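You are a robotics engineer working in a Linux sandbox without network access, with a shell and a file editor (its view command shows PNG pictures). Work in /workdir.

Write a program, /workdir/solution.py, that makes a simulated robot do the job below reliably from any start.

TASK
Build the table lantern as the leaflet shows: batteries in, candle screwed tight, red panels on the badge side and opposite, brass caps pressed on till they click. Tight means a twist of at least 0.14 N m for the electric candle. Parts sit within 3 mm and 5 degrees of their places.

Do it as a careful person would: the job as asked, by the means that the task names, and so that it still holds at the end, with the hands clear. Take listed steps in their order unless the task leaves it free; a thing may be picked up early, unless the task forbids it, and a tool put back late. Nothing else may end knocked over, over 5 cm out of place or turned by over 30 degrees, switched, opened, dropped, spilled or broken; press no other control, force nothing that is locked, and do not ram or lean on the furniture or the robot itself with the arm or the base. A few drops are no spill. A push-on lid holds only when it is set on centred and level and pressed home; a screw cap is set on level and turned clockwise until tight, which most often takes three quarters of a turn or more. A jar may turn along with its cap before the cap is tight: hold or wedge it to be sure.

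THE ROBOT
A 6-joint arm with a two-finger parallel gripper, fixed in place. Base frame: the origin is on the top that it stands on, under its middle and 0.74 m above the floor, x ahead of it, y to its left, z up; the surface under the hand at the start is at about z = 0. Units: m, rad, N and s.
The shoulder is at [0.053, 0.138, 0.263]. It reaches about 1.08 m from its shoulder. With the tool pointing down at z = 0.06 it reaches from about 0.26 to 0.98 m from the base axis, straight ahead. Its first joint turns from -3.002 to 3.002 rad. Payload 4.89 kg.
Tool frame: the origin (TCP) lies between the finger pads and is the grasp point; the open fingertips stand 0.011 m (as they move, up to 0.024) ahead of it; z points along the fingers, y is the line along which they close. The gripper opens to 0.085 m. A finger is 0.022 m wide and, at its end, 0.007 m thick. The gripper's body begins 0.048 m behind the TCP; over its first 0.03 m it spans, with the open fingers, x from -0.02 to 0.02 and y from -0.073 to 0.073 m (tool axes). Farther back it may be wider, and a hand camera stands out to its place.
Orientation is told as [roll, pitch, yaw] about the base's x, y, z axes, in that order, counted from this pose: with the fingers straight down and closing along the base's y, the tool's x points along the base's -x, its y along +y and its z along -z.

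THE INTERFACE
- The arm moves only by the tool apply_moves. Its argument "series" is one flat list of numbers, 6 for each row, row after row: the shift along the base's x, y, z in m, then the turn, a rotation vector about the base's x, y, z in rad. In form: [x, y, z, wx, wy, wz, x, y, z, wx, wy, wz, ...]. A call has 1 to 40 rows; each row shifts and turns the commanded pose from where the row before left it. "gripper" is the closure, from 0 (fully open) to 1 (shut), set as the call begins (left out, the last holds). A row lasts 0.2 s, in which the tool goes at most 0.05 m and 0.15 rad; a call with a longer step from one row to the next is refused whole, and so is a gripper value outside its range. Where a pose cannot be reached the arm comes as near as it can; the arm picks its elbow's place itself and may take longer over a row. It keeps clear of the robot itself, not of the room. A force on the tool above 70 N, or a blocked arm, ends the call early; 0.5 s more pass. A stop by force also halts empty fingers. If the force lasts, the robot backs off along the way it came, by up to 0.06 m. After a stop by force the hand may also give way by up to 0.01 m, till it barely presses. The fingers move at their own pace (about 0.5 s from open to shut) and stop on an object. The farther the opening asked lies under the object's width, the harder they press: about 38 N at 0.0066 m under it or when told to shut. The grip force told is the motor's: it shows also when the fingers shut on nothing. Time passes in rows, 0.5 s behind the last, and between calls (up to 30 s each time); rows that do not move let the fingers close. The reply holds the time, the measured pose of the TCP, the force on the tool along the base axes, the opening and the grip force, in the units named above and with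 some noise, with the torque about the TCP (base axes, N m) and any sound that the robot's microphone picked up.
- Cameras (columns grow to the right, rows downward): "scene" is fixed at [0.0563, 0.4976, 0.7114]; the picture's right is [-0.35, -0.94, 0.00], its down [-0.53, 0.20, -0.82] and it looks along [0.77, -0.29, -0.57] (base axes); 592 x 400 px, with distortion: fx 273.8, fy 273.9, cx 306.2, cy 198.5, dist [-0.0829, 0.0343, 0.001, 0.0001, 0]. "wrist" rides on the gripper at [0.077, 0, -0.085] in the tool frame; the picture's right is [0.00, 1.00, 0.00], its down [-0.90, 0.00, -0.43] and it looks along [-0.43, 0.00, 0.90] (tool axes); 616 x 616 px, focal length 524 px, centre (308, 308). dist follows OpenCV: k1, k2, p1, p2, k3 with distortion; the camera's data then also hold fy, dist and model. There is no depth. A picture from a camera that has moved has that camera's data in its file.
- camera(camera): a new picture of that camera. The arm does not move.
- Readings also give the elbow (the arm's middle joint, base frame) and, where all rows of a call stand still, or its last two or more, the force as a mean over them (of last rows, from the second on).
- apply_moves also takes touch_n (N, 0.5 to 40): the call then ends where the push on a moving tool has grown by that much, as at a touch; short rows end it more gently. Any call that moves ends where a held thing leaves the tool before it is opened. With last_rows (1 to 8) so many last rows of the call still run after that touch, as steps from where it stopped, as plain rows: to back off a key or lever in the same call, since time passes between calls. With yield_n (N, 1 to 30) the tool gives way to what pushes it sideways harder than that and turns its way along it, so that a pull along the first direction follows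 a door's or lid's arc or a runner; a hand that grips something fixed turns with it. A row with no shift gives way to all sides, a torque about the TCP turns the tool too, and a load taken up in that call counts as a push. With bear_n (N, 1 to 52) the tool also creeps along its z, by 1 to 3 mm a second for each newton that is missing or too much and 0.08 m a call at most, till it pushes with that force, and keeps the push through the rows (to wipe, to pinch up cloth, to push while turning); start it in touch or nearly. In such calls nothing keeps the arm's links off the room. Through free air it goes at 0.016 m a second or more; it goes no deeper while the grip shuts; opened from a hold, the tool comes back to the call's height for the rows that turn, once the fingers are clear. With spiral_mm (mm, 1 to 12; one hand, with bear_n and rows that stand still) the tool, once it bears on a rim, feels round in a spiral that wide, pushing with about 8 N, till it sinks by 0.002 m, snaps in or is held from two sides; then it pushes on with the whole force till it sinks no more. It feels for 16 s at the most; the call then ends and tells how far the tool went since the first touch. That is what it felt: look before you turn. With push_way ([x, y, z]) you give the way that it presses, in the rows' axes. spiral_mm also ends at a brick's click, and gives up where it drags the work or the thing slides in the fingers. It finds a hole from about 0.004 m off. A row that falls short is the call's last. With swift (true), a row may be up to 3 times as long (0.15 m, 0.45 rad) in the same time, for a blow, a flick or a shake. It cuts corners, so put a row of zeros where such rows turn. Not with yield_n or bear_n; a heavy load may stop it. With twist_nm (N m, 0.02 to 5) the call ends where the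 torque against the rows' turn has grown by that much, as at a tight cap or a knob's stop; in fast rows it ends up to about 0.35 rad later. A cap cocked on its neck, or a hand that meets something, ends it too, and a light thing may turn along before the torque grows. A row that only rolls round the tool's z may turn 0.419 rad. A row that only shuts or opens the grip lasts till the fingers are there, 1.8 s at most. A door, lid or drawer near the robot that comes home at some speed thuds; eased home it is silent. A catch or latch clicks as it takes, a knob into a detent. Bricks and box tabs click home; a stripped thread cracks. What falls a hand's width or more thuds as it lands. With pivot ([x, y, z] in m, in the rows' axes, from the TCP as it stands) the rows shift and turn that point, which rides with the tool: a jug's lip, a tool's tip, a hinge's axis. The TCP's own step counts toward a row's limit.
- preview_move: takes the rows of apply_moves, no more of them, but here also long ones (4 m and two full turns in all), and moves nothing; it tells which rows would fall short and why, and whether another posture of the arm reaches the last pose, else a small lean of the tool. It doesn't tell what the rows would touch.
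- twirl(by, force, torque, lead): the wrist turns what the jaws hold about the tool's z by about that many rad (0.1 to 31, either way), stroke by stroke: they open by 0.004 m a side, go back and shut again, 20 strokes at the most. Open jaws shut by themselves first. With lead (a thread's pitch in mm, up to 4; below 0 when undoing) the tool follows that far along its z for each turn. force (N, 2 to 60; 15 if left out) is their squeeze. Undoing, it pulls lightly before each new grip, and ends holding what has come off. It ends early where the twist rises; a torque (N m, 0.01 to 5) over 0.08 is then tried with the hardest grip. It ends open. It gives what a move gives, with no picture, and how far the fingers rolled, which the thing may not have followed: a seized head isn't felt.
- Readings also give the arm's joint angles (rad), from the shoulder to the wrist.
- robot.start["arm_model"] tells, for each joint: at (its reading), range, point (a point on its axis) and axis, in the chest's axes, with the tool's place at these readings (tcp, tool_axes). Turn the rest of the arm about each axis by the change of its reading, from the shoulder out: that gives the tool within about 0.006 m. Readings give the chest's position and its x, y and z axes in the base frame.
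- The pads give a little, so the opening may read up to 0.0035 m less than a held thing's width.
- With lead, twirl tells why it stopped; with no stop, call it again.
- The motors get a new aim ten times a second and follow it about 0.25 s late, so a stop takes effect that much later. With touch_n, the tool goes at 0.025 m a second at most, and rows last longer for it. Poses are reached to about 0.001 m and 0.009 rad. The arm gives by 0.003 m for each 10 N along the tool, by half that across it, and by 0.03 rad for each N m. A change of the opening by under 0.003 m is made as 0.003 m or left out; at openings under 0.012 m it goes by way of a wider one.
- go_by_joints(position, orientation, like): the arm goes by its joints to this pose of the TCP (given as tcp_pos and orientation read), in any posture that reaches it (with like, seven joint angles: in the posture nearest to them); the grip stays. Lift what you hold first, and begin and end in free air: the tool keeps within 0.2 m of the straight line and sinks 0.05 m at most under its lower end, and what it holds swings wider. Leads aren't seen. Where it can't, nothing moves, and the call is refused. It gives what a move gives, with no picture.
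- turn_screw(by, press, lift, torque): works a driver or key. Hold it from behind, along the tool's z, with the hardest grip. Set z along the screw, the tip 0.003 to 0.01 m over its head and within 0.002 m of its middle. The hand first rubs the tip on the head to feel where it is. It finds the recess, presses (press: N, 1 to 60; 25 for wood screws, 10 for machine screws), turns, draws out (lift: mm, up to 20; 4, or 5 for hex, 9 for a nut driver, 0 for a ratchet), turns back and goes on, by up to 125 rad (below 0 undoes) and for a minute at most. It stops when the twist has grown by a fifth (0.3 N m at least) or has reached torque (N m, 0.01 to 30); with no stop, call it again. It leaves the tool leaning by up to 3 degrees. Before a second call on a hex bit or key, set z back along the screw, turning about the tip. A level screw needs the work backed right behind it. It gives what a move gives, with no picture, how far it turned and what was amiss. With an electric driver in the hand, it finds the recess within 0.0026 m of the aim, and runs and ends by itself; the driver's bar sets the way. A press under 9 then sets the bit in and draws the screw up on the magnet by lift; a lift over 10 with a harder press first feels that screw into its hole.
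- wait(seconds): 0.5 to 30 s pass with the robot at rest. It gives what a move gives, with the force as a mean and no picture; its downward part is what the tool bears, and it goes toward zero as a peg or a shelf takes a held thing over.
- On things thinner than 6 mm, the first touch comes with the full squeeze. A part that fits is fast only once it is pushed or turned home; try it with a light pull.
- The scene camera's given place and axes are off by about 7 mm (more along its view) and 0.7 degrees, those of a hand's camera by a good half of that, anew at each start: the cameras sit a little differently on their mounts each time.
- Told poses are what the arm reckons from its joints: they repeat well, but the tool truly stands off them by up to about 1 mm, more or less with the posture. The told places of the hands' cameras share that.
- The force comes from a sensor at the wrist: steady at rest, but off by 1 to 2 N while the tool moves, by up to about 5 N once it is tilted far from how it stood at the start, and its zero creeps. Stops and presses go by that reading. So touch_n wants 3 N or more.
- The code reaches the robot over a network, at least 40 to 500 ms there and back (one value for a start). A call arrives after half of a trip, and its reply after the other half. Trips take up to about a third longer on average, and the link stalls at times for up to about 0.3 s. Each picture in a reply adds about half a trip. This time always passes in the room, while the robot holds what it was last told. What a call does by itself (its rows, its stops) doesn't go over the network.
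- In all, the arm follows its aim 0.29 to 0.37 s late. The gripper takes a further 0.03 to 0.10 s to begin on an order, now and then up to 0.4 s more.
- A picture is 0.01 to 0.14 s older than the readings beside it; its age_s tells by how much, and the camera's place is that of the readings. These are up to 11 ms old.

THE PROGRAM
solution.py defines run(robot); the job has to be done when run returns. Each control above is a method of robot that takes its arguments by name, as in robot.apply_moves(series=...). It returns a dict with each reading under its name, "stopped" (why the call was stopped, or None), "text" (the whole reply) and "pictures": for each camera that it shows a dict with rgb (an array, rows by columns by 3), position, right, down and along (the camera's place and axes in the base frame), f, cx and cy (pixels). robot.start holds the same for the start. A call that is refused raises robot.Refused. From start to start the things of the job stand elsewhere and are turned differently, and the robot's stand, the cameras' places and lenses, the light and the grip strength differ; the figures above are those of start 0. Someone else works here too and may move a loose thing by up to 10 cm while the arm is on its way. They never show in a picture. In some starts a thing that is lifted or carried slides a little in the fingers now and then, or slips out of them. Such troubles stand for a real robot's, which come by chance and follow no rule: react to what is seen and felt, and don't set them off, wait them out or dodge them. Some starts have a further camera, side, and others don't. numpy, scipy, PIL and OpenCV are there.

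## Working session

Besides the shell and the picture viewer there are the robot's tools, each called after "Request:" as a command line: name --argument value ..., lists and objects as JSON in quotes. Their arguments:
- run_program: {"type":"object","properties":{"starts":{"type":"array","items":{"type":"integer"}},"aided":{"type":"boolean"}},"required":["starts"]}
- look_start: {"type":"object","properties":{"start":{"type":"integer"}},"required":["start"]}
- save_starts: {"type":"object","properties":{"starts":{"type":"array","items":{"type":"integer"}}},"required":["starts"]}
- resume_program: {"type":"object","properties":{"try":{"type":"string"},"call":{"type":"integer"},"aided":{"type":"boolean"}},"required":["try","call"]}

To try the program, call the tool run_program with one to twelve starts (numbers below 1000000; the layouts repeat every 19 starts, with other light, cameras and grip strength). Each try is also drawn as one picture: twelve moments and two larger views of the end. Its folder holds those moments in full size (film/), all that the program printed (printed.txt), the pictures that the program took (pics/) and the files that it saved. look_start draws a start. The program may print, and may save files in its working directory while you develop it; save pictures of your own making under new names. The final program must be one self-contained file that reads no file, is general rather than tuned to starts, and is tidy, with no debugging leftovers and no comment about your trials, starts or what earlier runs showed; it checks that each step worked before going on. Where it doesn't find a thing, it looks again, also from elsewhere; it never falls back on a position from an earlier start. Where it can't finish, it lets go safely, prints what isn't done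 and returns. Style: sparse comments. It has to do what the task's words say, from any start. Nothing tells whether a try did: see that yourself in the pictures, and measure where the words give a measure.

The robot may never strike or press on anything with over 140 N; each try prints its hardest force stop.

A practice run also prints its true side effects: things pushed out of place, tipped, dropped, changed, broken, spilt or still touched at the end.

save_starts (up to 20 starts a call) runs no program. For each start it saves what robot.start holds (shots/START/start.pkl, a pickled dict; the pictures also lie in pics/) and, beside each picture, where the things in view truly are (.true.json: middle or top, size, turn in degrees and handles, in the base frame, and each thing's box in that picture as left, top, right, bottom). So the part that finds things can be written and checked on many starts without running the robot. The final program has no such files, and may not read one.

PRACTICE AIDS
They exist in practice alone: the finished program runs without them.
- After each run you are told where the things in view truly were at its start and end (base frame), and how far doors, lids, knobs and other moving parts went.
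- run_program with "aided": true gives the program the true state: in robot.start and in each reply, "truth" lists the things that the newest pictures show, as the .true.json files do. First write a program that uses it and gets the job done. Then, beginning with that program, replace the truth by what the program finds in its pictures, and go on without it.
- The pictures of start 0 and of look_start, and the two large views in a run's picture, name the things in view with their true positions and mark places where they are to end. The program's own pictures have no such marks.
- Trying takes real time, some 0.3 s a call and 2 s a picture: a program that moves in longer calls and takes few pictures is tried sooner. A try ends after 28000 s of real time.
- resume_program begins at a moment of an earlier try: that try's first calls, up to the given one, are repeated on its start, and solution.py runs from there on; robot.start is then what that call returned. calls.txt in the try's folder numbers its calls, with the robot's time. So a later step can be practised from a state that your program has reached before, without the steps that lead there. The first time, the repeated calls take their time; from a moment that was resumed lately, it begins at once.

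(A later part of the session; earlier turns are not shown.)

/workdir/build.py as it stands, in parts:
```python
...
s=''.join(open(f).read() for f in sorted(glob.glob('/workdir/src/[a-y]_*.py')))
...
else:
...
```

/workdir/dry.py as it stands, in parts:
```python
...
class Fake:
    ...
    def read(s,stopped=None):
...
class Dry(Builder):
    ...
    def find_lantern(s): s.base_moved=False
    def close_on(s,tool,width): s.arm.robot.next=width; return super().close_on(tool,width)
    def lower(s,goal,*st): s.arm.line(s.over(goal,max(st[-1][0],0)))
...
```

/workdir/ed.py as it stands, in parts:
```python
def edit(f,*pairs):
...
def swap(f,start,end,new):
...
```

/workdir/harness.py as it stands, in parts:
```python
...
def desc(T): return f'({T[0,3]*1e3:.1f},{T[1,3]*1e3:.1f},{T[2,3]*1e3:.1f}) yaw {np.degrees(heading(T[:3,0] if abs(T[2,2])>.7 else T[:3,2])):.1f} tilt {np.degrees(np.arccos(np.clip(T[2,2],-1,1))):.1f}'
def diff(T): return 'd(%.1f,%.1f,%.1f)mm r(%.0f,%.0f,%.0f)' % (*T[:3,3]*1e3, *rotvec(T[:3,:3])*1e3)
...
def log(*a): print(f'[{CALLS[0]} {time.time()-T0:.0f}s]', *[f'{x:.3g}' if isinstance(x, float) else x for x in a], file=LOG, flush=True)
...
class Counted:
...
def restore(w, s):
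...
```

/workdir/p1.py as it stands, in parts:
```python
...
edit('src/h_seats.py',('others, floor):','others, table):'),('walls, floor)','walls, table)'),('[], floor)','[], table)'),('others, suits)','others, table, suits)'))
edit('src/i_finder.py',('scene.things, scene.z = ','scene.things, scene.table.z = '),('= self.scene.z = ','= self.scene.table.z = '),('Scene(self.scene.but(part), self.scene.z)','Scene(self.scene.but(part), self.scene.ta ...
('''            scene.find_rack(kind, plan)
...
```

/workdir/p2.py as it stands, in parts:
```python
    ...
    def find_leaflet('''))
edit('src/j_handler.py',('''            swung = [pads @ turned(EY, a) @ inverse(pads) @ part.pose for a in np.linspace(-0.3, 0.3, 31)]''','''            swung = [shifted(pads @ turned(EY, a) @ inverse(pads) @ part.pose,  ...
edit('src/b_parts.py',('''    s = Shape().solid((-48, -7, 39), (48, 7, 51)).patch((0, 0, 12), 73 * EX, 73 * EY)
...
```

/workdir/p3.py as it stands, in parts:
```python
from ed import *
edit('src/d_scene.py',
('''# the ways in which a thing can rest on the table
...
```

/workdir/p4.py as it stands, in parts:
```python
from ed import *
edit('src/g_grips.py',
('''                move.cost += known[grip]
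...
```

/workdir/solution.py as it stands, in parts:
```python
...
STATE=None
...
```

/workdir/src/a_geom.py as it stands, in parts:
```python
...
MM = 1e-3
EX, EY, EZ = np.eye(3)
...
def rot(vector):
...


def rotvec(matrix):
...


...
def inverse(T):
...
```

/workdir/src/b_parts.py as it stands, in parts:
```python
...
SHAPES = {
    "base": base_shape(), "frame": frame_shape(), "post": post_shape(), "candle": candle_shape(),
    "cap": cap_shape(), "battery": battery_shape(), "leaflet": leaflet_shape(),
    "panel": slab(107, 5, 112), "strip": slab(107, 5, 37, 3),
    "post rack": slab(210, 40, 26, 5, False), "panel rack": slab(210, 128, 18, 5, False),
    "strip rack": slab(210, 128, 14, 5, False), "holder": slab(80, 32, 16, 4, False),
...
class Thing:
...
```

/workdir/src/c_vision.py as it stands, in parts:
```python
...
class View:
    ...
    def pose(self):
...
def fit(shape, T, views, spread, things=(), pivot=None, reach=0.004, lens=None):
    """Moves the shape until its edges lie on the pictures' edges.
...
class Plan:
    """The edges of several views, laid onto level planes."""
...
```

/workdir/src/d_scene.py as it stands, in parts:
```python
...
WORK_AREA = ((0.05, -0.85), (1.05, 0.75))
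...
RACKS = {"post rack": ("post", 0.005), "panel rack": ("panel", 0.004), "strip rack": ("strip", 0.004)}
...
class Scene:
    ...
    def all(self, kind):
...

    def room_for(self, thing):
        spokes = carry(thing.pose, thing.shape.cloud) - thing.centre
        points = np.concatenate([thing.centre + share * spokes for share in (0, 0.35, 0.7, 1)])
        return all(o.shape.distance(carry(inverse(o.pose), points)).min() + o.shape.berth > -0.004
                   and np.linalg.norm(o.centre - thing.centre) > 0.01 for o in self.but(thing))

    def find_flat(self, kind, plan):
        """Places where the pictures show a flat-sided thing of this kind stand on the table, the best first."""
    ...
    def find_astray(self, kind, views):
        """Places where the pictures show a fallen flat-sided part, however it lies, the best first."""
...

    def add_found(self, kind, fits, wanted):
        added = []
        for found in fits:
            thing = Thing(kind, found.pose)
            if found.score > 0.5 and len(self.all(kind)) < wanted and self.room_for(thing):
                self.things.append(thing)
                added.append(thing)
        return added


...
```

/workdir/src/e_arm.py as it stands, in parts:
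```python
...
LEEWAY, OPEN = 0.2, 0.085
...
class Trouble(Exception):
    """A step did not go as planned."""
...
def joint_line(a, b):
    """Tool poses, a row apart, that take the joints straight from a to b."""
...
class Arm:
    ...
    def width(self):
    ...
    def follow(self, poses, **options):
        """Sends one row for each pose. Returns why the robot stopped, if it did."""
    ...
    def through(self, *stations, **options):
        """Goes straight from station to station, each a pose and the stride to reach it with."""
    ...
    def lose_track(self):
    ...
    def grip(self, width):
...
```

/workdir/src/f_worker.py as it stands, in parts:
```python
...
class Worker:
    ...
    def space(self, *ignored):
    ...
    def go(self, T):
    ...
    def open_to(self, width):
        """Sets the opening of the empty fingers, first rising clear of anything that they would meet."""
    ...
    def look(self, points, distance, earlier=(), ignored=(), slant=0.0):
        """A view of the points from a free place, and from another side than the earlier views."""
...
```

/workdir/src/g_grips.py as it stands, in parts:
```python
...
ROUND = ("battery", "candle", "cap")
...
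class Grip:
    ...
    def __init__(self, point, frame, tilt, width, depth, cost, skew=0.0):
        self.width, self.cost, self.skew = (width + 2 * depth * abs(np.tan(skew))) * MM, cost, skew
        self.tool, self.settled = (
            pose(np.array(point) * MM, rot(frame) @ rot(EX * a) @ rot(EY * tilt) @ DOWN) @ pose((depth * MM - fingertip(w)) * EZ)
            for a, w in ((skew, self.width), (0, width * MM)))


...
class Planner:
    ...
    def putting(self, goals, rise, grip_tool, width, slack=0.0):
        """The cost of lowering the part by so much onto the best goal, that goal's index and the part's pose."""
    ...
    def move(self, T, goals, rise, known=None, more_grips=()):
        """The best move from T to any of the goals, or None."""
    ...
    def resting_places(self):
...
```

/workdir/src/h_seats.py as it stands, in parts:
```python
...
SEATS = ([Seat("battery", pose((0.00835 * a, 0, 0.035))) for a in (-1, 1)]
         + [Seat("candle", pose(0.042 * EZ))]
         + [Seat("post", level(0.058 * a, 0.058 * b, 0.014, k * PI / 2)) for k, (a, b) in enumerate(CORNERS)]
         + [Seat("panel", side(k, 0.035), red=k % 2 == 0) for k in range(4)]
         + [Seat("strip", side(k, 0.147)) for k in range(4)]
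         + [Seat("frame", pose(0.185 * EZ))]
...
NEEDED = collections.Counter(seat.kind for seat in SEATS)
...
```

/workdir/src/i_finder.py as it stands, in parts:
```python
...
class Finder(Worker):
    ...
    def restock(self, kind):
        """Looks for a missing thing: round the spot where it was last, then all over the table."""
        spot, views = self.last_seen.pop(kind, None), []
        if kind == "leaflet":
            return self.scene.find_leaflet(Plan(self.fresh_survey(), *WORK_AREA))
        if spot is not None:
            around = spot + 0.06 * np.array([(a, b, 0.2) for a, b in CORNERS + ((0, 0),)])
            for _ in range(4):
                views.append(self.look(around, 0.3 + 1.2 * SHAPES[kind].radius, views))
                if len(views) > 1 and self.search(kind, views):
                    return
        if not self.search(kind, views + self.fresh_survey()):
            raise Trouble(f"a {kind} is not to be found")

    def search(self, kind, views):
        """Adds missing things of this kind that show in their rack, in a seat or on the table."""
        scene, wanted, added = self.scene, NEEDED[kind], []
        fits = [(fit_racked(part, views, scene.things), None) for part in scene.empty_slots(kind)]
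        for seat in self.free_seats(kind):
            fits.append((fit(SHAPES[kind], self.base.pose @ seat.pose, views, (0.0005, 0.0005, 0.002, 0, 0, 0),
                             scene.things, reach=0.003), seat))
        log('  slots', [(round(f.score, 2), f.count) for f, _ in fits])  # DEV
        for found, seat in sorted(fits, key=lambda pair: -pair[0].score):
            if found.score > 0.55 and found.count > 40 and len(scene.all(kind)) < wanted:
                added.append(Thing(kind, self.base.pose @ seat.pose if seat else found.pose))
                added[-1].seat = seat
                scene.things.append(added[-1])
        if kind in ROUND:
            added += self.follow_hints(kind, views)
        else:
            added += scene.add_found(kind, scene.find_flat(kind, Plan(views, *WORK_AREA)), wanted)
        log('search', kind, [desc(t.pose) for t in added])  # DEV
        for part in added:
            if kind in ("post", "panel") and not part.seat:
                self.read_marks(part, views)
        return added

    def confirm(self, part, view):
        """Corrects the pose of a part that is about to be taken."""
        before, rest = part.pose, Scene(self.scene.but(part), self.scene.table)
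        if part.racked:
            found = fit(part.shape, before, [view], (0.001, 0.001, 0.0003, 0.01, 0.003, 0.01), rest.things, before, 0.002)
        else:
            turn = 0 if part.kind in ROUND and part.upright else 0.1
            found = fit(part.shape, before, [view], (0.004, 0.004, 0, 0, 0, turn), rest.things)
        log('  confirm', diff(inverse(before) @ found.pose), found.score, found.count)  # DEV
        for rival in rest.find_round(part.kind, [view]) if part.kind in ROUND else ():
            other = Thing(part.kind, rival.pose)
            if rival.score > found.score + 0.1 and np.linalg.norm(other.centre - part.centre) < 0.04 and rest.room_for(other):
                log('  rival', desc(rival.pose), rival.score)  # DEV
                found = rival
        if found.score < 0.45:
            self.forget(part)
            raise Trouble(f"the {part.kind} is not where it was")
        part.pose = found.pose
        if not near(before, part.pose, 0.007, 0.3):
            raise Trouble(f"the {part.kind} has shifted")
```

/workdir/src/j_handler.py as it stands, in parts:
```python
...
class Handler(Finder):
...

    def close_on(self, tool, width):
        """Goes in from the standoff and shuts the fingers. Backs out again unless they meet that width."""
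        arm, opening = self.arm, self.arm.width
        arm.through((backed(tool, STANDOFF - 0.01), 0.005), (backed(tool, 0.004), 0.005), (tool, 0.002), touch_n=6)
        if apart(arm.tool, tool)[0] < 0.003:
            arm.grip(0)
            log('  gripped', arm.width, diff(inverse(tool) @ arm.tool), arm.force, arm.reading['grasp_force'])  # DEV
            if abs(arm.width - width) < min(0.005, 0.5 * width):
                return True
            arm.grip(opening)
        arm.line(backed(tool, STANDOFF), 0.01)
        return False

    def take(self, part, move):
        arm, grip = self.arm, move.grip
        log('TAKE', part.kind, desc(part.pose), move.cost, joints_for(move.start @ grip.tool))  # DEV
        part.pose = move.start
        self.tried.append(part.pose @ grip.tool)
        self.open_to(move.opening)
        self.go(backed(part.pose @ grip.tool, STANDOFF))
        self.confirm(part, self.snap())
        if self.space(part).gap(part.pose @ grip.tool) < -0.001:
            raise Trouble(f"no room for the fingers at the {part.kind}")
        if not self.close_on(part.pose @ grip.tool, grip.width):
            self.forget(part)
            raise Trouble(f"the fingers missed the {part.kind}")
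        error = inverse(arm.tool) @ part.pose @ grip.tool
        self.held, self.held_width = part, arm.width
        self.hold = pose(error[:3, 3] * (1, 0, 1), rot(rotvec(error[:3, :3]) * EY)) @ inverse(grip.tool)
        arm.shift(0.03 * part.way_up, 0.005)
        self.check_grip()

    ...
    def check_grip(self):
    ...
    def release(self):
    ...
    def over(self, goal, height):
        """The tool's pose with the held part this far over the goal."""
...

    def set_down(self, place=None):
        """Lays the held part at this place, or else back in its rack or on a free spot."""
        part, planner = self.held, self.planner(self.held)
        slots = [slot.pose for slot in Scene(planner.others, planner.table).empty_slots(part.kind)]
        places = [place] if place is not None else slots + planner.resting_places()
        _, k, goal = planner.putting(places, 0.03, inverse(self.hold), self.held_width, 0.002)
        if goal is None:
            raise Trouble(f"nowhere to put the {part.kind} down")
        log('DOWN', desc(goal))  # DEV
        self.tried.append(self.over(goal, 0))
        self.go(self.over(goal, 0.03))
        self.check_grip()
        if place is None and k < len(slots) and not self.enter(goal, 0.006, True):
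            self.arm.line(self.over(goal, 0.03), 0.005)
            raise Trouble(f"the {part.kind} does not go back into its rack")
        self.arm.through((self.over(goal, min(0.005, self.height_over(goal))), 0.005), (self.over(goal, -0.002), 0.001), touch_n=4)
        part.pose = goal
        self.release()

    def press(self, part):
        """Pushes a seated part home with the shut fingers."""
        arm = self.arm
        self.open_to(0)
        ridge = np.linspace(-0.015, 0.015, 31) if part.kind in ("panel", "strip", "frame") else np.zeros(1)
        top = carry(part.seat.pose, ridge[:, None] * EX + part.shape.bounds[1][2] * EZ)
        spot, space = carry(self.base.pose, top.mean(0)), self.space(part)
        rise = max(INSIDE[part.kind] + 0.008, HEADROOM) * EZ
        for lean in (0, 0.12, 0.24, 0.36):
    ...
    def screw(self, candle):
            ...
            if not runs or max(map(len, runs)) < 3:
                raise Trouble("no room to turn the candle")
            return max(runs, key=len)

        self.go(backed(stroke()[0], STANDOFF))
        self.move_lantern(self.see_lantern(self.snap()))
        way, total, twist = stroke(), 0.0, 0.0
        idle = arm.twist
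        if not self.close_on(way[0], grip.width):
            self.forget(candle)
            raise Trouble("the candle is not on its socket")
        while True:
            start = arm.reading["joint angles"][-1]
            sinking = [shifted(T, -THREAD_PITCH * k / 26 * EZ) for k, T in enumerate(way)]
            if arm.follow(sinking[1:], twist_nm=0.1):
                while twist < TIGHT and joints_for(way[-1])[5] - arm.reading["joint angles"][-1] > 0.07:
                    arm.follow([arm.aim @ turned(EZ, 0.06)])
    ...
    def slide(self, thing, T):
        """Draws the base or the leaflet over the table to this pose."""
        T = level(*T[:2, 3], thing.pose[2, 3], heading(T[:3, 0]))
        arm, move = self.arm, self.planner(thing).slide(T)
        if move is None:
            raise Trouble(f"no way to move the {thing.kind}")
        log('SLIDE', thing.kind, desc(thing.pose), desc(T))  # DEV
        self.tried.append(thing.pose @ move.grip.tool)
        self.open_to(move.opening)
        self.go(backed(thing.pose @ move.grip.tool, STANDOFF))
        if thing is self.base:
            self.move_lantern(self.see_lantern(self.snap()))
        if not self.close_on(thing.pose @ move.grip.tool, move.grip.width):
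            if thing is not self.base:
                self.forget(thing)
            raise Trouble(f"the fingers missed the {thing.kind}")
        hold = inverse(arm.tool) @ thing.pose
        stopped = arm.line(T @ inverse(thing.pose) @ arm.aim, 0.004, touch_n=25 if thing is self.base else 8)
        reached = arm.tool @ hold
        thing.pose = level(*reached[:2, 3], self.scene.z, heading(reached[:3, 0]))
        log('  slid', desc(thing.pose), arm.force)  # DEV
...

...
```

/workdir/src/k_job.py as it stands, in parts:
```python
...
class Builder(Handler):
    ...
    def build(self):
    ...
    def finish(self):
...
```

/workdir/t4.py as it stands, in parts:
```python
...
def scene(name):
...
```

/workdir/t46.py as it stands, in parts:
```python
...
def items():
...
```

```bash
cd /workdir && sed -n 1,8p src/c_vision.py && cat > /tmp/e.py <<'EOF'
from ed import *
edit('src/i_finder.py',
('''        else:
            added += scene.add_found(kind, scene.find_flat(kind, Plan(views, *WORK_AREA)), wanted)
''','''        elif len(scene.all(kind)) < wanted:
            added += scene.add_found(kind, scene.find_astray(kind, views), wanted, astray=True)
'''),
('''        if spot is not None:
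            around =''','''        self.open_to(OPEN)
        if spot is not None:
            around ='''),
('''self.look(around, 0.3 + 1.2 * SHAPES[kind].radius, views)''','''self.look(around, 0.3 + 1.2 * SHAPES[kind].radius, views)'''),
('''        if part.racked:
            found''','''        if part.astray:
            found = fit(part.shape, before, [view], (0.002, 0.002, 0.0007, 0.02, 0.02, 0.04), rest.things)
        elif f"{part.kind} rack" in RACKS:
            found'''))
edit('src/d_scene.py',
('''    def add_found(self, kind, fits, wanted):
        added = []
        for found in fits:
            thing = Thing(kind, found.pose)
''','''    def add_found(self, kind, fits, wanted, astray=False):
        added = []
        for found in fits:
            thing = Thing(kind, found.pose)
            thing.astray = astray
'''),
('''    def room_for(self, thing):
''','''    def room_for(self, thing):
        if thing.astray:
            return all(np.linalg.norm(o.centre - thing.centre) > 0.03 for o in self.all(thing.kind))
'''))
edit('src/j_handler.py',
('''    def close_on(self, tool, width):
        """Goes in from the standoff and shuts the fingers. Backs out again unless they meet that width."""''',
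'''    def close_on(self, tool, grip):
        """Goes in from the standoff and shuts the fingers. Backs out again unless they meet the grip's width."""'''),
('''            if abs(arm.width - width) < min(0.005, 0.5 * width):''','''            if max(grip.least - 0.005, 0.5 * grip.least) < arm.width < min(grip.width + 0.005, 1.5 * grip.width):'''),
('''self.close_on(part.pose @ grip.tool, grip.width)''','''self.close_on(part.pose @ grip.tool, grip)'''),
('''self.close_on(way[0], grip.width)''','''self.close_on(way[0], grip)'''),
('''self.close_on(thing.pose @ move.grip.tool, move.grip.width)''','''self.close_on(thing.pose @ move.grip.tool, move.grip)'''),
('''        self.held, self.held_width = part, arm.width
        self.hold = pose(error[:3, 3] * (1, 0, 1), rot(rotvec(error[:3, :3]) * EY)) @ inverse(grip.tool)
''','''        self.held, self.held_width = part, min(arm.width, grip.least)
        self.hold = pose(error[:3, 3] * (1, 0, 1), rot(rotvec(error[:3, :3]) * EY)) @ inverse(grip.settled)
'''))
swap('src/j_handler.py','    def set_down(','    def press(','''    def set_down(self, place=None):
        """Puts the held part at this place, or else on a free spot."""
        part, planner = self.held, self.planner(self.held)
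        places = planner.resting_places() if place is None else [place]
        goal = planner.putting(places, 0.03, inverse(self.hold), self.held_width, 0.002)[2]
        if goal is None:
            raise Trouble(f"nowhere to put the {part.kind} down")
        log('DOWN', desc(goal))  # DEV
        self.tried.append(self.over(goal, 0))
        self.go(self.over(goal, 0.03))
        self.check_grip()
        self.arm.through((self.over(goal, 0.005), 0.005), (self.over(goal, -0.004), 0.001), touch_n=4)
        log('  down', diff(inverse(goal) @ self.arm.tool @ self.hold), self.arm.force)  # DEV
        part.pose, part.astray = goal, part.kind not in ROUND
        self.release()

''')
edit('src/g_grips.py',
('''        self.width, self.cost, self.skew = (width + 2 * depth * abs(np.tan(skew))) * MM, cost, skew
''','''        self.least, self.width, self.cost = width * MM, (width + 2 * depth * abs(np.tan(skew))) * MM, cost
        self.skew = skew  # DEV
'''),
('''((skew, self.width), (0, width * MM))''','''((skew, self.width), (0, self.least))'''))
edit('dry.py',('def close_on(s,tool,width): s.arm.robot.next=width; return super().close_on(tool,width)','def close_on(s,tool,g): s.arm.robot.next=g.least; return super().close_on(tool,g)'))
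EOF
python3 /tmp/e.py 2>&1 || PYTHONPATH=. python3 /tmp/e.py; grep -n "ANY_WAY\|ON_TABLE =" src/*.py | head; grep -h "lower\|spiral" runs/030_start66/log.txt | head -30
```

```text
# ---------------------------------------------------------------- vision

CHANCE = 0.3
ON_TABLE, ANY_WAY = (0.01, 0.01, 0, 0, 0, 0.2), (0.004, 0.004, 0.004, 0.05, 0.05, 0.05)


src/c_vision.py:6:ON_TABLE, ANY_WAY = (0.01, 0.01, 0, 0, 0, 0.2), (0.004, 0.004, 0.004, 0.05, 0.05, 0.05)
src/d_scene.py:274:                found = fit(shape, T, views, ANY_WAY, self.things)
[83 450s]   lower d(0.4,0.4,14.0)mm r(2,-6,1) [-3.1  0.2  8.6]
[107 502s]   lower d(0.3,0.2,14.4)mm r(-0,4,5) [0.5 2.  7.9]
[132 568s]   lower d(0.3,-0.7,14.2)mm r(3,6,1) [1.3 0.4 1.4]
[133 579s]   spiral d(-1.7,-0.7,-0.2)mm r(-8,20,5) [1.2 1.1 2.8]
[163 677s]   lower d(-0.1,0.2,7.0)mm r(1,4,4) [-0.3 -0.3  0.4]
[164 681s]   lower d(-0.2,-0.2,0.8)mm r(1,2,4) [-0.4  0.5  1.1]
[176 716s]   lower d(0.3,0.5,6.3)mm r(3,-1,-1) [-0.4 -0.1 -0.4]
[177 720s]   lower d(-0.1,0.5,-0.3)mm r(3,-1,-1) [-0.3  0.1  1.5]
[189 758s]   lower d(0.4,-0.1,7.4)mm r(2,0,3) [-0.3 -0.2  0. ]
[190 761s]   lower d(0.4,0.2,-0.1)mm r(2,0,3) [-0.4  0.2  1.3]
```

```bash
cd /workdir && cat > /tmp/s.py <<'EOF'
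import glob,re,collections
st=collections.defaultdict(collections.Counter)
for d in sorted(glob.glob('runs/02[2-9]*')+glob.glob('runs/03*')):
    try: L=open(d+'/log.txt').read().split('\n')
    except: continue
    kind=None;n=None
    for l in L+['TAKE x']:
        m=re.search(r'TAKE (\w+)',l)
        if m:
            if n is not None: st[kind][n]+=1
            if n and kind=='post': print(d,l[:12],n)
            kind=m[1]; n=None
        if 'PUT' in l: n=0
        if 'spiral' in l and n is not None: n+=1
for k,v in st.items(): print(k,dict(v))
EOF
python3 /tmp/s.py
```

```text
runs/033_start76 [153 752s] T 3
battery {0: 47}
candle {0: 8, 1: 14}
post {0: 93, 3: 1}
panel {0: 62}
strip {0: 54}
frame {0: 13}
cap {0: 36, 2: 1, 1: 6}
```

```bash
cd /workdir && awk -F'[][ ]' '$2>=120 && $2<=153' runs/033_start76/log.txt | cut -c1-150 | head -60
```

```text
[120 558s]   lower d(1.0,0.1,6.3)mm r(3,-3,-1) [0.1 0.5 0.6]
[121 561s]   lower d(0.4,0.1,-0.2)mm r(1,-1,-1) [-0.3  0.5  1.4]
[123 565s] TAKE post (634.8,294.7,4.9) yaw 134.9 tilt 0.0 0.000347 [ 0.26  0.53  1.67  2.19  1.57 -0.52]
[126 573s]   confirm d(0.1,-0.2,-0.0)mm r(-0,-1,1) 0.707 145
[128 578s]   gripped 0.0181 d(-0.2,-0.5,-1.0)mm r(3,2,5) [-0.7  0.1  0.8] 43
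[129 582s] PUT 3 [-0.31  0.18  2.15  2.33  1.57  0.47]
[130 588s] ERR Trouble('stopped in row 14: the held thing left the tool; the commanded pose is now the measured one')
[130 588s] SETBACK the post slipped out of the fingers
[130 588s] TAKE post (712.6,372.4,4.8) yaw -44.8 tilt 0.2 4.46e-06 [0.34 0.74 1.29 2.03 1.57 2.69]
[133 596s]   confirm d(-0.1,-0.1,-0.0)mm r(-5,-3,-3) 0.737 145
[135 601s]   gripped 0.0181 d(0.0,0.3,-0.5)mm r(-2,0,-2) [-0.6  0.8  0.8] 42.2
[136 605s] PUT 3 [-0.31  0.18  2.15  2.33  1.57  0.48]
[139 621s]   TRUE [ -0.   -0.8 -14.4] tilt 0
[139 621s]   hold d(-1.1,-0.6,-0.0)mm r(2,-5,-0) 0.567 132
[139 621s]   lantern d(-0.2,0.3,-0.0)mm r(0,0,-1) 0.789 223
[140 627s]   lower d(0.1,-1.3,15.1)mm r(-3,-0,-3) [ 0.3 -0.5  1.4]
[142 633s]   TRUE [ -0.4   0.8 -15.1] tilt 0
[142 633s]   hold d(-0.5,-0.1,-0.0)mm r(-1,-6,-0) 0.561 132
[142 633s]   lantern d(-0.2,-0.1,0.1)mm r(0,0,-0) 0.812 221
[143 640s]   lower d(-0.0,-1.2,14.7)mm r(-2,1,-3) [ 0.2 -0.3  1.1]
[144 674s]   spiral d(-0.6,-0.1,14.7)mm r(-11,-2,-11) [ 1.6 -1.1  6.7]
[146 679s]   TRUE [  0.9   0.7 -14.5] tilt 1
[146 679s]   hold d(-0.3,0.2,0.0)mm r(-0,-5,-0) 0.555 132
[146 679s]   lantern d(0.0,0.1,0.1)mm r(0,0,0) 0.807 217
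[147 685s]   lower d(-0.5,1.5,14.7)mm r(3,2,13) [ 0.6 -0.4  1.2]
[148 720s]   spiral d(-0.5,2.9,14.8)mm r(7,3,20) [ 2.9 -3.4  7.1]
[149 724s] DOWN (595.6,255.7,4.9) yaw 135.0 tilt 0.0
[151 735s]   lower d(1.4,-1.0,34.1)mm r(-6,-3,2) [0.7 0.3 2.4]
[152 750s]   spiral d(-0.9,2.7,13.3)mm r(7,-9,4) [0.  0.2 1.8]
[153 752s] ERR Trouble('the post does not go back into its rack')
[153 752s] TAKE panel (376.3,-20.5,3.9) yaw 135.0 tilt 2.9 0.171 [-0.44 -0.05  2.59  2.53  1.62  0.34]
```

```bash
cd /workdir && cat > e3.py <<'EOF'
ODDS = dict(battery=0, candle=0, post=.3, panel=.45, strip=.45, frame=.4, cap=.3)
class Clumsy(Builder):
    skip = []; dropping = False
    def free_seats(s, kind=None):
        return [x for x in super().free_seats(kind) if x not in s.skip and ODDS[x.kind]]
    def insert(s, seats):
        s.dropping = not s.held.astray and s.rng.random() < ODDS[s.held.kind]
        super().insert(seats)
    def go(s, T):
        if not (s.dropping and s.held): return super().go(T)
        s.dropping = False; arm = s.arm
        route = s.space().route(arm.aim, T)
        poses = [P for a, b in zip(route, route[1:]) for P in joint_line(a, b)]
        n = s.rng.integers(1, len(poses))
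        arm.follow(poses[:n]); arm.follow(poses[n:n + 1], gripper=0.3); arm.grip(0); arm.lose_track()
        log('INJECTED', s.held.kind); raise Trouble('dropped')
def run(robot):
    w = Clumsy(Counted(robot)); w.rng = np.random.default_rng(int(abs(robot.start['tcp_pos'][0]) * 1e4))
    if STATE: restore(w, STATE)
    att = w.attempt; n = [0, 0]
    def attempt(a, *k):
        r = att(a, *k)
        if a == w.step:
            done = sum(t.secured for t in w.seated)
            n[:] = [n[0] + w.unsettled if done == n[1] else 0, done]
            if n[0] > 4:
                seat = (w.free_seats() or [None])[0]
                if w.held or not seat or seat.kind in ('post', 'frame'): raise SystemError('dev stop')
                log('GIVE UP', seat.kind); n[0] = 0; w.last_seen.clear()
                w.scene.things = [t for t in w.scene.things if t.seat or not t.astray]
                left = [t for t in w.scene.all(seat.kind) if not t.seat]
                seat = next(x for x in w.free_seats(seat.kind) if sum(t.red == x.red for t in left) < sum(y.red == x.red for y in w.free_seats(x.kind)))
                w.skip.append(seat); NEEDED[seat.kind] -= 1
                if seat.kind == 'panel': w.skip.append(SEATS[SEATS.index(seat) + 4])
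        return r
    w.attempt = attempt
    try:
        w.build(); w.finish()
    except SystemError: pass
    except Exception:
        log(traceback.format_exc())
    log('END', w.arm.reading['time_s'], time.process_time())
EOF
python3 build.py e3.py && timeout 300 python3 dry.py 030_start74 026_start47
```

```text
030_start74 31s down 2 slide ['leaflet', 'leaflet'] q [-1.8 -0.8] {'the lantern is built': 1}
026_start47 47s down 5 slide ['leaflet', 'leaflet', 'leaflet', 'leaflet'] q [-1.7 -0.9] {'the lantern is built': 1}
```

Request:
run_program --starts '[120,121,122,123,124,125]' --aided true

```text
start 120: the program ran to its end; ended at 769 s after 279 calls; force stops 0; side effects: none; picture: runs/034_start120/film.png
truly, at the start (base frame, m): lantern base middle [0.736, -0.372, 0.048], turned 68.0 degrees; lantern battery middle [0.892, -0.364, 0.045], turned 2.0 degrees; lantern battery middle [0.886, -0.276, 0.045], turned -49.0 degrees; grooved post middle [0.59, -0.198, 0.122], turned 90.0 degrees; grooved post middle [0.59, -0.142, 0.122], turned 180.0 degrees; grooved post middle [0.59, -0.088, 0.122], turned 90.0 degrees; grooved post middle [0.59, -0.033, 0.122], turned 0.0 degrees; red paper panel middle [0.63, -0.715, 0.08], turned -180.0 degrees; lattice strip middle [0.795, -0.713, 0.043], turned -180.0 degrees; blue paper panel middle [0.63, -0.66, 0.08], turned -180.0 degrees; lattice strip middle [0.795, -0.658, 0.043], turned -180.0 degrees; red paper panel middle [0.63, -0.605, 0.08], turned -180.0 degrees; lattice strip middle [0.795, -0.603, 0.043], turned -180.0 degrees; blue paper panel middle [0.63, -0.545, 0.08], turned -180.0 degrees; lattice strip middle [0.795, -0.548, 0.043], turned -180.0 degrees; lantern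 top frame middle [0.798, -0.008, 0.045], turned 170.0 degrees
truly, at the end (base frame, m): lantern base middle [0.736, -0.372, 0.048], turned 68.0 degrees; lantern battery middle [0.892, -0.364, 0.045], turned 2.0 degrees; lantern battery middle [0.886, -0.276, 0.045], turned -49.0 degrees; grooved post middle [0.768, -0.448, 0.131], turned 68.0 degrees; grooved post middle [0.812, -0.34, 0.131], turned 159.0 degrees; grooved post middle [0.661, -0.405, 0.131], turned -21.0 degrees; grooved post middle [0.704, -0.297, 0.131], turned -111.0 degrees; red paper panel middle [0.682, -0.35, 0.111], turned 68.0 degrees; lattice strip middle [0.795, -0.713, 0.043], turned -180.0 degrees; blue paper panel middle [0.715, -0.426, 0.111], turned -22.0 degrees; lattice strip middle [0.795, -0.658, 0.043], turned -180.0 degrees; red paper panel middle [0.79, -0.395, 0.111], turned 68.0 degrees; lattice strip middle [0.79, -0.394, 0.186], turned 68.0 degrees; blue paper panel middle [0.442, -0.614, 0.023], turned -163.0 degrees; lattice strip middle [0.864, -0.356, 0.023], turned 57.0 degrees; lantern top frame middle [0.798, -0.008, 0.045], turned 170.0 degrees
setback: dropped
setback: the post slipped out of the fingers
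setback: dropped
setback: the panel slipped out of the fingers
setback: dropped
setback: the panel slipped out of the fingers
setback: the panel is not where it was
setback: no panel can be reached
setback: no panel can be reached
setback: no panel can be reached
setback: no panel can be reached
setback: dropped
setback: the strip slipped out of the fingers
setback: the strip is not home
setback: no strip can be reached
setback: no strip can be reached
setback: no strip can be reached
setback: no strip can be reached
setback: no strip can be reached

start 121: the program ran to its end; ended at 1427 s after 592 calls; force stops 0; side effects: none; picture: runs/034_start121/film.png
truly, at the start (base frame, m): lantern base middle [0.764, -0.286, 0.048], turned 29.0 degrees; lantern battery middle [0.754, -0.09, 0.045], turned 65.0 degrees; lantern battery middle [0.494, -0.119, 0.045], turned -62.0 degrees; grooved post middle [0.59, -0.148, 0.122], turned 90.0 degrees; grooved post middle [0.59, -0.092, 0.122], turned 180.0 degrees; grooved post middle [0.59, -0.038, 0.122], turned 90.0 degrees; grooved post middle [0.59, 0.017, 0.122], turned 0.0 degrees; red paper panel middle [0.63, -0.665, 0.08], turned -180.0 degrees; lattice strip middle [0.795, -0.663, 0.043], turned -180.0 degrees; blue paper panel middle [0.63, -0.61, 0.08], turned -180.0 degrees; lattice strip middle [0.795, -0.608, 0.043], turned -180.0 degrees; red paper panel middle [0.63, -0.555, 0.08], turned -180.0 degrees; lattice strip middle [0.795, -0.553, 0.043], turned -180.0 degrees; blue paper panel middle [0.63, -0.495, 0.08], turned -180.0 degrees; lattice strip middle [0.795, -0.498, 0.043], turned -180.0 degrees; lantern top frame middle [0.774, 0.05, 0.045], turned 78.0 degrees
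truly, at the end (base frame, m): lantern base middle [0.764, -0.286, 0.048], turned 29.0 degrees; lantern battery middle [0.754, -0.09, 0.045], turned 65.0 degrees; lantern battery middle [0.494, -0.119, 0.045], turned -62.0 degrees; grooved post middle [0.843, -0.308, 0.131], turned 120.0 degrees; grooved post middle [0.742, -0.365, 0.131], turned 29.0 degrees; grooved post middle [0.787, -0.207, 0.131], turned -150.0 degrees; grooved post middle [0.686, -0.264, 0.131], turned -61.0 degrees; red paper panel middle [0.793, -0.336, 0.111], turned 29.0 degrees; lattice strip middle [0.714, -0.315, 0.186], turned -61.0 degrees; blue paper panel middle [0.815, -0.258, 0.111], turned 119.0 degrees; lattice strip middle [0.815, -0.258, 0.186], turned 119.0 degrees; red paper panel middle [0.736, -0.236, 0.111], turned -151.0 degrees; lattice strip middle [0.793, -0.336, 0.186], turned 29.0 degrees; blue paper panel middle [0.714, -0.314, 0.111], turned 119.0 degrees; lattice strip middle [0.841, -0.386, 0.023], turned -112.0 degrees; lantern top frame middle [0.765, -0.286, 0.23], turned 29.0 degrees
setback: dropped
setback: the post slipped out of the fingers
setback: the sides of a post are not to be seen
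setback: dropped
setback: the panel slipped out of the fingers
setback: dropped
setback: the strip slipped out of the fingers
setback: dropped
setback: the strip slipped out of the fingers
setback: no strip can be reached
setback: no strip can be reached
setback: no strip can be reached
setback: no strip can be reached
setback: no strip can be reached
setback: a cap is not to be found
setback: a cap is not to be found
setback: a cap is not to be found
setback: a cap is not to be found
setback: a cap is not to be found
not done: 2 x battery not fitted, 1 x candle not fitted, 1 x strip not fitted, 1 x cap not fitted

start 122: the program ran to its end; ended at 894 s after 338 calls; force stops 0; side effects: none; picture: runs/034_start122/film.png
truly, at the start (base frame, m): lantern base middle [0.683, -0.299, 0.048], turned 142.0 degrees; lantern battery middle [0.844, -0.232, 0.045], turned -56.0 degrees; lantern battery middle [0.881, -0.187, 0.045], turned 140.0 degrees; grooved post middle [0.59, -0.148, 0.122], turned 90.0 degrees; grooved post middle [0.59, -0.092, 0.122], turned 180.0 degrees; grooved post middle [0.59, -0.038, 0.122], turned 90.0 degrees; grooved post middle [0.59, 0.017, 0.122], turned 0.0 degrees; red paper panel middle [0.63, -0.665, 0.08], turned 180.0 degrees; lattice strip middle [0.795, -0.663, 0.043], turned 180.0 degrees; blue paper panel middle [0.63, -0.61, 0.08], turned -180.0 degrees; lattice strip middle [0.795, -0.608, 0.043], turned 180.0 degrees; red paper panel middle [0.63, -0.555, 0.08], turned 180.0 degrees; lattice strip middle [0.795, -0.553, 0.043], turned 180.0 degrees; blue paper panel middle [0.63, -0.495, 0.08], turned -180.0 degrees; lattice strip middle [0.795, -0.498, 0.043], turned 180.0 degrees; lantern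 top frame middle [0.744, 0.11, 0.045], turned -12.0 degrees
truly, at the end (base frame, m): lantern base middle [0.683, -0.299, 0.048], turned 142.0 degrees; grooved post middle [0.764, -0.289, 0.131], turned 142.0 degrees; grooved post middle [0.673, -0.217, 0.131], turned -128.0 degrees; grooved post middle [0.693, -0.381, 0.131], turned 52.0 degrees; grooved post middle [0.601, -0.309, 0.131], turned -39.0 degrees; red paper panel middle [0.718, -0.253, 0.111], turned -38.0 degrees; lattice strip middle [0.795, -0.66, 0.042], turned -180.0 degrees; blue paper panel middle [0.404, 0.076, 0.025], turned 35.0 degrees; lattice strip middle [0.754, -0.559, 0.051], turned 171.0 degrees; red paper panel middle [0.647, -0.345, 0.111], turned -38.0 degrees; lattice strip middle [0.795, -0.55, 0.042], turned 180.0 degrees; blue paper panel middle [0.471, -0.012, 0.023], turned 0.0 degrees; lattice strip middle [0.795, -0.498, 0.043], turned 180.0 degrees; lantern top frame middle [0.744, 0.11, 0.045], turned -12.0 degrees; electric candle middle [0.76, -0.121, 0.044], turned 39.0 degrees; corner cap middle [0.608, 0.172, 0.029], turned 155.0 degrees
setback: dropped
setback: the post slipped out of the fingers
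setback: dropped
setback: the post slipped out of the fingers
setback: dropped
setback: the panel slipped out of the fingers
setback: dropped
setback: the panel slipped out of the fingers
setback: the panel is not where it was
setback: the panel is not where it was
setback: no panel can be reached
setback: no panel can be reached
setback: no panel can be reached
setback: no panel can be reached
setback: no panel can be reached
setback: no panel can be reached
setback: no panel can be reached
setback: dropped
setback: the strip slipped out of the fingers
not done: 2 x battery not fitted, 1 x candle not fitted, 2 x panel not fitted, 4 x strip not fitted, 1 x frame not fitted, 4 x cap not fitted

start 123: the program ran to its end; ended at 1385 s after 542 calls; force stops 0; side effects: an panel0 on the floor; an panel3 on the floor; picture: runs/034_start123/film.png
truly, at the start (base frame, m): lantern base middle [0.664, -0.369, 0.048], turned -115.0 degrees; lantern battery middle [0.821, -0.441, 0.045], turned -14.0 degrees; lantern battery middle [0.8, 0.044, 0.045], turned -24.0 degrees; grooved post middle [0.54, -0.148, 0.122], turned 90.0 degrees; grooved post middle [0.54, -0.092, 0.122], turned 180.0 degrees; grooved post middle [0.54, -0.038, 0.122], turned 90.0 degrees; grooved post middle [0.54, 0.017, 0.122], turned 0.0 degrees; red paper panel middle [0.58, -0.665, 0.08], turned 180.0 degrees; lattice strip middle [0.745, -0.662, 0.043], turned 180.0 degrees; blue paper panel middle [0.58, -0.61, 0.08], turned -180.0 degrees; lattice strip middle [0.745, -0.607, 0.043], turned 180.0 degrees; red paper panel middle [0.58, -0.555, 0.08], turned 180.0 degrees; lattice strip middle [0.745, -0.552, 0.043], turned 180.0 degrees; blue paper panel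 middle [0.58, -0.495, 0.08], turned -180.0 degrees; lattice strip middle [0.745, -0.497, 0.043], turned 180.0 degrees; lantern top frame middle [0.673, 0.035, 0.045], turned 81.0 degrees
truly, at the end (base frame, m): lantern base middle [0.664, -0.369, 0.048], turned -115.0 degrees; lantern battery middle [0.827, -0.474, 0.027], turned 8.0 degrees; lantern battery middle [0.8, 0.044, 0.045], turned -24.0 degrees; grooved post middle [0.692, -0.446, 0.131], turned 65.0 degrees; grooved post middle [0.741, -0.341, 0.131], turned 155.0 degrees; grooved post middle [0.587, -0.397, 0.131], turned -25.0 degrees; grooved post middle [0.636, -0.292, 0.131], turned -115.0 degrees; red paper panel middle [1.054, -0.259, -0.717], turned -23.0 degrees; lattice strip middle [0.745, -0.662, 0.043], turned 180.0 degrees; blue paper panel middle [0.64, -0.422, 0.111], turned -25.0 degrees; lattice strip middle [0.745, -0.61, 0.042], turned -180.0 degrees; red paper panel middle [0.704, -0.547, 0.064], turned 68.0 degrees; lattice strip middle [0.746, -0.555, 0.042], turned 180.0 degrees; blue paper panel middle [1.143, -0.54, -0.717], turned -64.0 degrees; lattice strip middle [0.745, -0.495, 0.042], turned 180.0 degrees; lantern top frame middle [0.673, 0.035, 0.045], turned 81.0 degrees
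setback: dropped
setback: the post slipped out of the fingers
setback: dropped
setback: the post slipped out of the fingers
setback: dropped
setback: the panel slipped out of the fingers
setback: a panel is not to be found
setback: a panel is not to be found
setback: a panel is not to be found
setback: a panel is not to be found
setback: dropped
setback: the panel slipped out of the fingers
setback: the panel is not where it was
setback: dropped
setback: the panel slipped out of the fingers
setback: a panel is not to be found
setback: a panel is not to be found
setback: a panel is not to be found
setback: a panel is not to be found
setback: a panel is not to be found
setback: a panel is not to be found
setback: a panel is not to be found
setback: the strip is not where it was
setback: the strip is not where it was
setback: a strip is not to be found
setback: a strip is not to be found
not done: 2 x battery not fitted, 1 x candle not fitted, 3 x panel not fitted, 4 x strip not fitted, 1 x frame not fitted, 4 x cap not fitted

start 124: the program ran to its end; ended at 1152 s after 521 calls; force stops 0; side effects: an lattice2 on the floor; picture: runs/034_start124/film.png
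truly, at the start (base frame, m): lantern base middle [0.615, -0.355, 0.048], turned 99.0 degrees; lantern battery middle [0.544, -0.231, 0.045], turned -88.0 degrees; lantern battery middle [0.789, -0.389, 0.045], turned 154.0 degrees; grooved post middle [0.54, -0.148, 0.122], turned 90.0 degrees; grooved post middle [0.54, -0.092, 0.122], turned 180.0 degrees; grooved post middle [0.54, -0.038, 0.122], turned 90.0 degrees; grooved post middle [0.54, 0.017, 0.122], turned 0.0 degrees; red paper panel middle [0.58, -0.665, 0.08], turned 180.0 degrees; lattice strip middle [0.745, -0.663, 0.043], turned 180.0 degrees; blue paper panel middle [0.58, -0.61, 0.08], turned -180.0 degrees; lattice strip middle [0.745, -0.608, 0.043], turned 180.0 degrees; red paper panel middle [0.58, -0.555, 0.08], turned 180.0 degrees; lattice strip middle [0.745, -0.553, 0.043], turned 180.0 degrees; blue paper panel middle [0.58, -0.495, 0.08], turned -180.0 degrees; lattice strip middle [0.745, -0.498, 0.043], turned 180.0 degrees; lantern top frame middle [0.691, 0.142, 0.045], turned -116.0 degrees
truly, at the end (base frame, m): lantern base middle [0.615, -0.355, 0.048], turned 99.0 degrees; lantern battery middle [0.544, -0.231, 0.045], turned -88.0 degrees; grooved post middle [0.682, -0.403, 0.131], turned 99.0 degrees; grooved post middle [0.663, -0.289, 0.131], turned -171.0 degrees; grooved post middle [0.567, -0.422, 0.131], turned 9.0 degrees; grooved post middle [0.548, -0.307, 0.131], turned -80.0 degrees; red paper panel middle [0.495, -0.373, 0.042], turned 176.0 degrees; lattice strip middle [0.745, -0.663, 0.043], turned 180.0 degrees; blue paper panel middle [0.489, -0.408, 0.044], turned -155.0 degrees; lattice strip middle [0.625, -0.413, 0.186], turned 9.0 degrees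; red paper panel middle [0.558, -0.364, 0.111], turned -81.0 degrees; lattice strip middle [1.348, 0.062, -0.717], turned -14.0 degrees; blue paper panel middle [0.625, -0.413, 0.111], turned -171.0 degrees; lattice strip middle [0.745, -0.497, 0.043], turned -180.0 degrees; lantern top frame middle [0.691, 0.142, 0.045], turned -116.0 degrees; electric candle middle [0.773, -0.282, 0.044], turned 90.0 degrees
setback: dropped
setback: the post slipped out of the fingers
setback: dropped
setback: the post slipped out of the fingers
setback: dropped
setback: the panel slipped out of the fingers
setback: the sides of a panel are not to be seen
setback: dropped
setback: the panel slipped out of the fingers
setback: a panel is not to be found
setback: a panel is not to be found
setback: the panel is not home
setback: the panel is not home
setback: the panel is not home
setback: the panel is not home
setback: the panel is not home
setback: no room for the fingers at the panel
setback: stopped in row 1: the held thing left the tool; the commanded pose is now the measured one
setback: the panel slipped out of the fingers
setback: dropped
setback: the strip slipped out of the fingers
setback: a strip is not to be found
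setback: a strip is not to be found
setback: a strip is not to be found
setback: a strip is not to be found

start 125: the program ran to its end; ended at 470 s after 204 calls; force stops 0; side effects: none; picture: runs/034_start125/film.png
truly, at the start (base frame, m): lantern base middle [0.668, -0.306, 0.048], turned -162.0 degrees; lantern battery middle [0.81, -0.438, 0.045], turned 70.0 degrees; lantern battery middle [0.753, -0.154, 0.045], turned -74.0 degrees; grooved post middle [0.59, -0.148, 0.122], turned 90.0 degrees; grooved post middle [0.59, -0.092, 0.122], turned 180.0 degrees; grooved post middle [0.59, -0.038, 0.122], turned 90.0 degrees; grooved post middle [0.59, 0.017, 0.122], turned 0.0 degrees; red paper panel middle [0.63, -0.665, 0.08], turned 180.0 degrees; lattice strip middle [0.795, -0.663, 0.043], turned 180.0 degrees; blue paper panel middle [0.63, -0.61, 0.08], turned -180.0 degrees; lattice strip middle [0.795, -0.608, 0.043], turned 180.0 degrees; red paper panel middle [0.63, -0.555, 0.08], turned 180.0 degrees; lattice strip middle [0.795, -0.553, 0.043], turned 180.0 degrees; blue paper panel middle [0.63, -0.495, 0.08], turned -180.0 degrees; lattice strip middle [0.795, -0.498, 0.043], turned 180.0 degrees; lantern top frame middle [0.815, -0.006, 0.045], turned 78.0 degrees
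truly, at the end (base frame, m): lantern base middle [0.668, -0.306, 0.048], turned -162.0 degrees; lantern battery middle [0.81, -0.438, 0.045], turned 70.0 degrees; lantern battery middle [0.753, -0.154, 0.045], turned -74.0 degrees; grooved post middle [0.741, -0.343, 0.131], turned 108.0 degrees; grooved post middle [0.705, -0.233, 0.131], turned -162.0 degrees; grooved post middle [0.63, -0.379, 0.131], turned 18.0 degrees; grooved post middle [0.543, -0.28, 0.029], turned -32.0 degrees; red paper panel middle [0.63, -0.665, 0.08], turned 180.0 degrees; lattice strip middle [0.795, -0.663, 0.043], turned 180.0 degrees; blue paper panel middle [0.63, -0.61, 0.08], turned -180.0 degrees; lattice strip middle [0.795, -0.608, 0.043], turned 180.0 degrees; red paper panel middle [0.63, -0.555, 0.08], turned 180.0 degrees; lattice strip middle [0.795, -0.553, 0.043], turned 180.0 degrees; blue paper panel middle [0.63, -0.495, 0.08], turned -180.0 degrees; lattice strip middle [0.795, -0.498, 0.043], turned 180.0 degrees; lantern top frame middle [0.815, -0.006, 0.045], turned 78.0 degrees
setback: dropped
setback: the post slipped out of the fingers
setback: dropped
setback: the post slipped out of the fingers
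setback: the sides of a post are not to be seen
setback: the sides of a post are not to be seen
setback: the sides of a post are not to be seen
setback: the sides of a post are not to be seen
```

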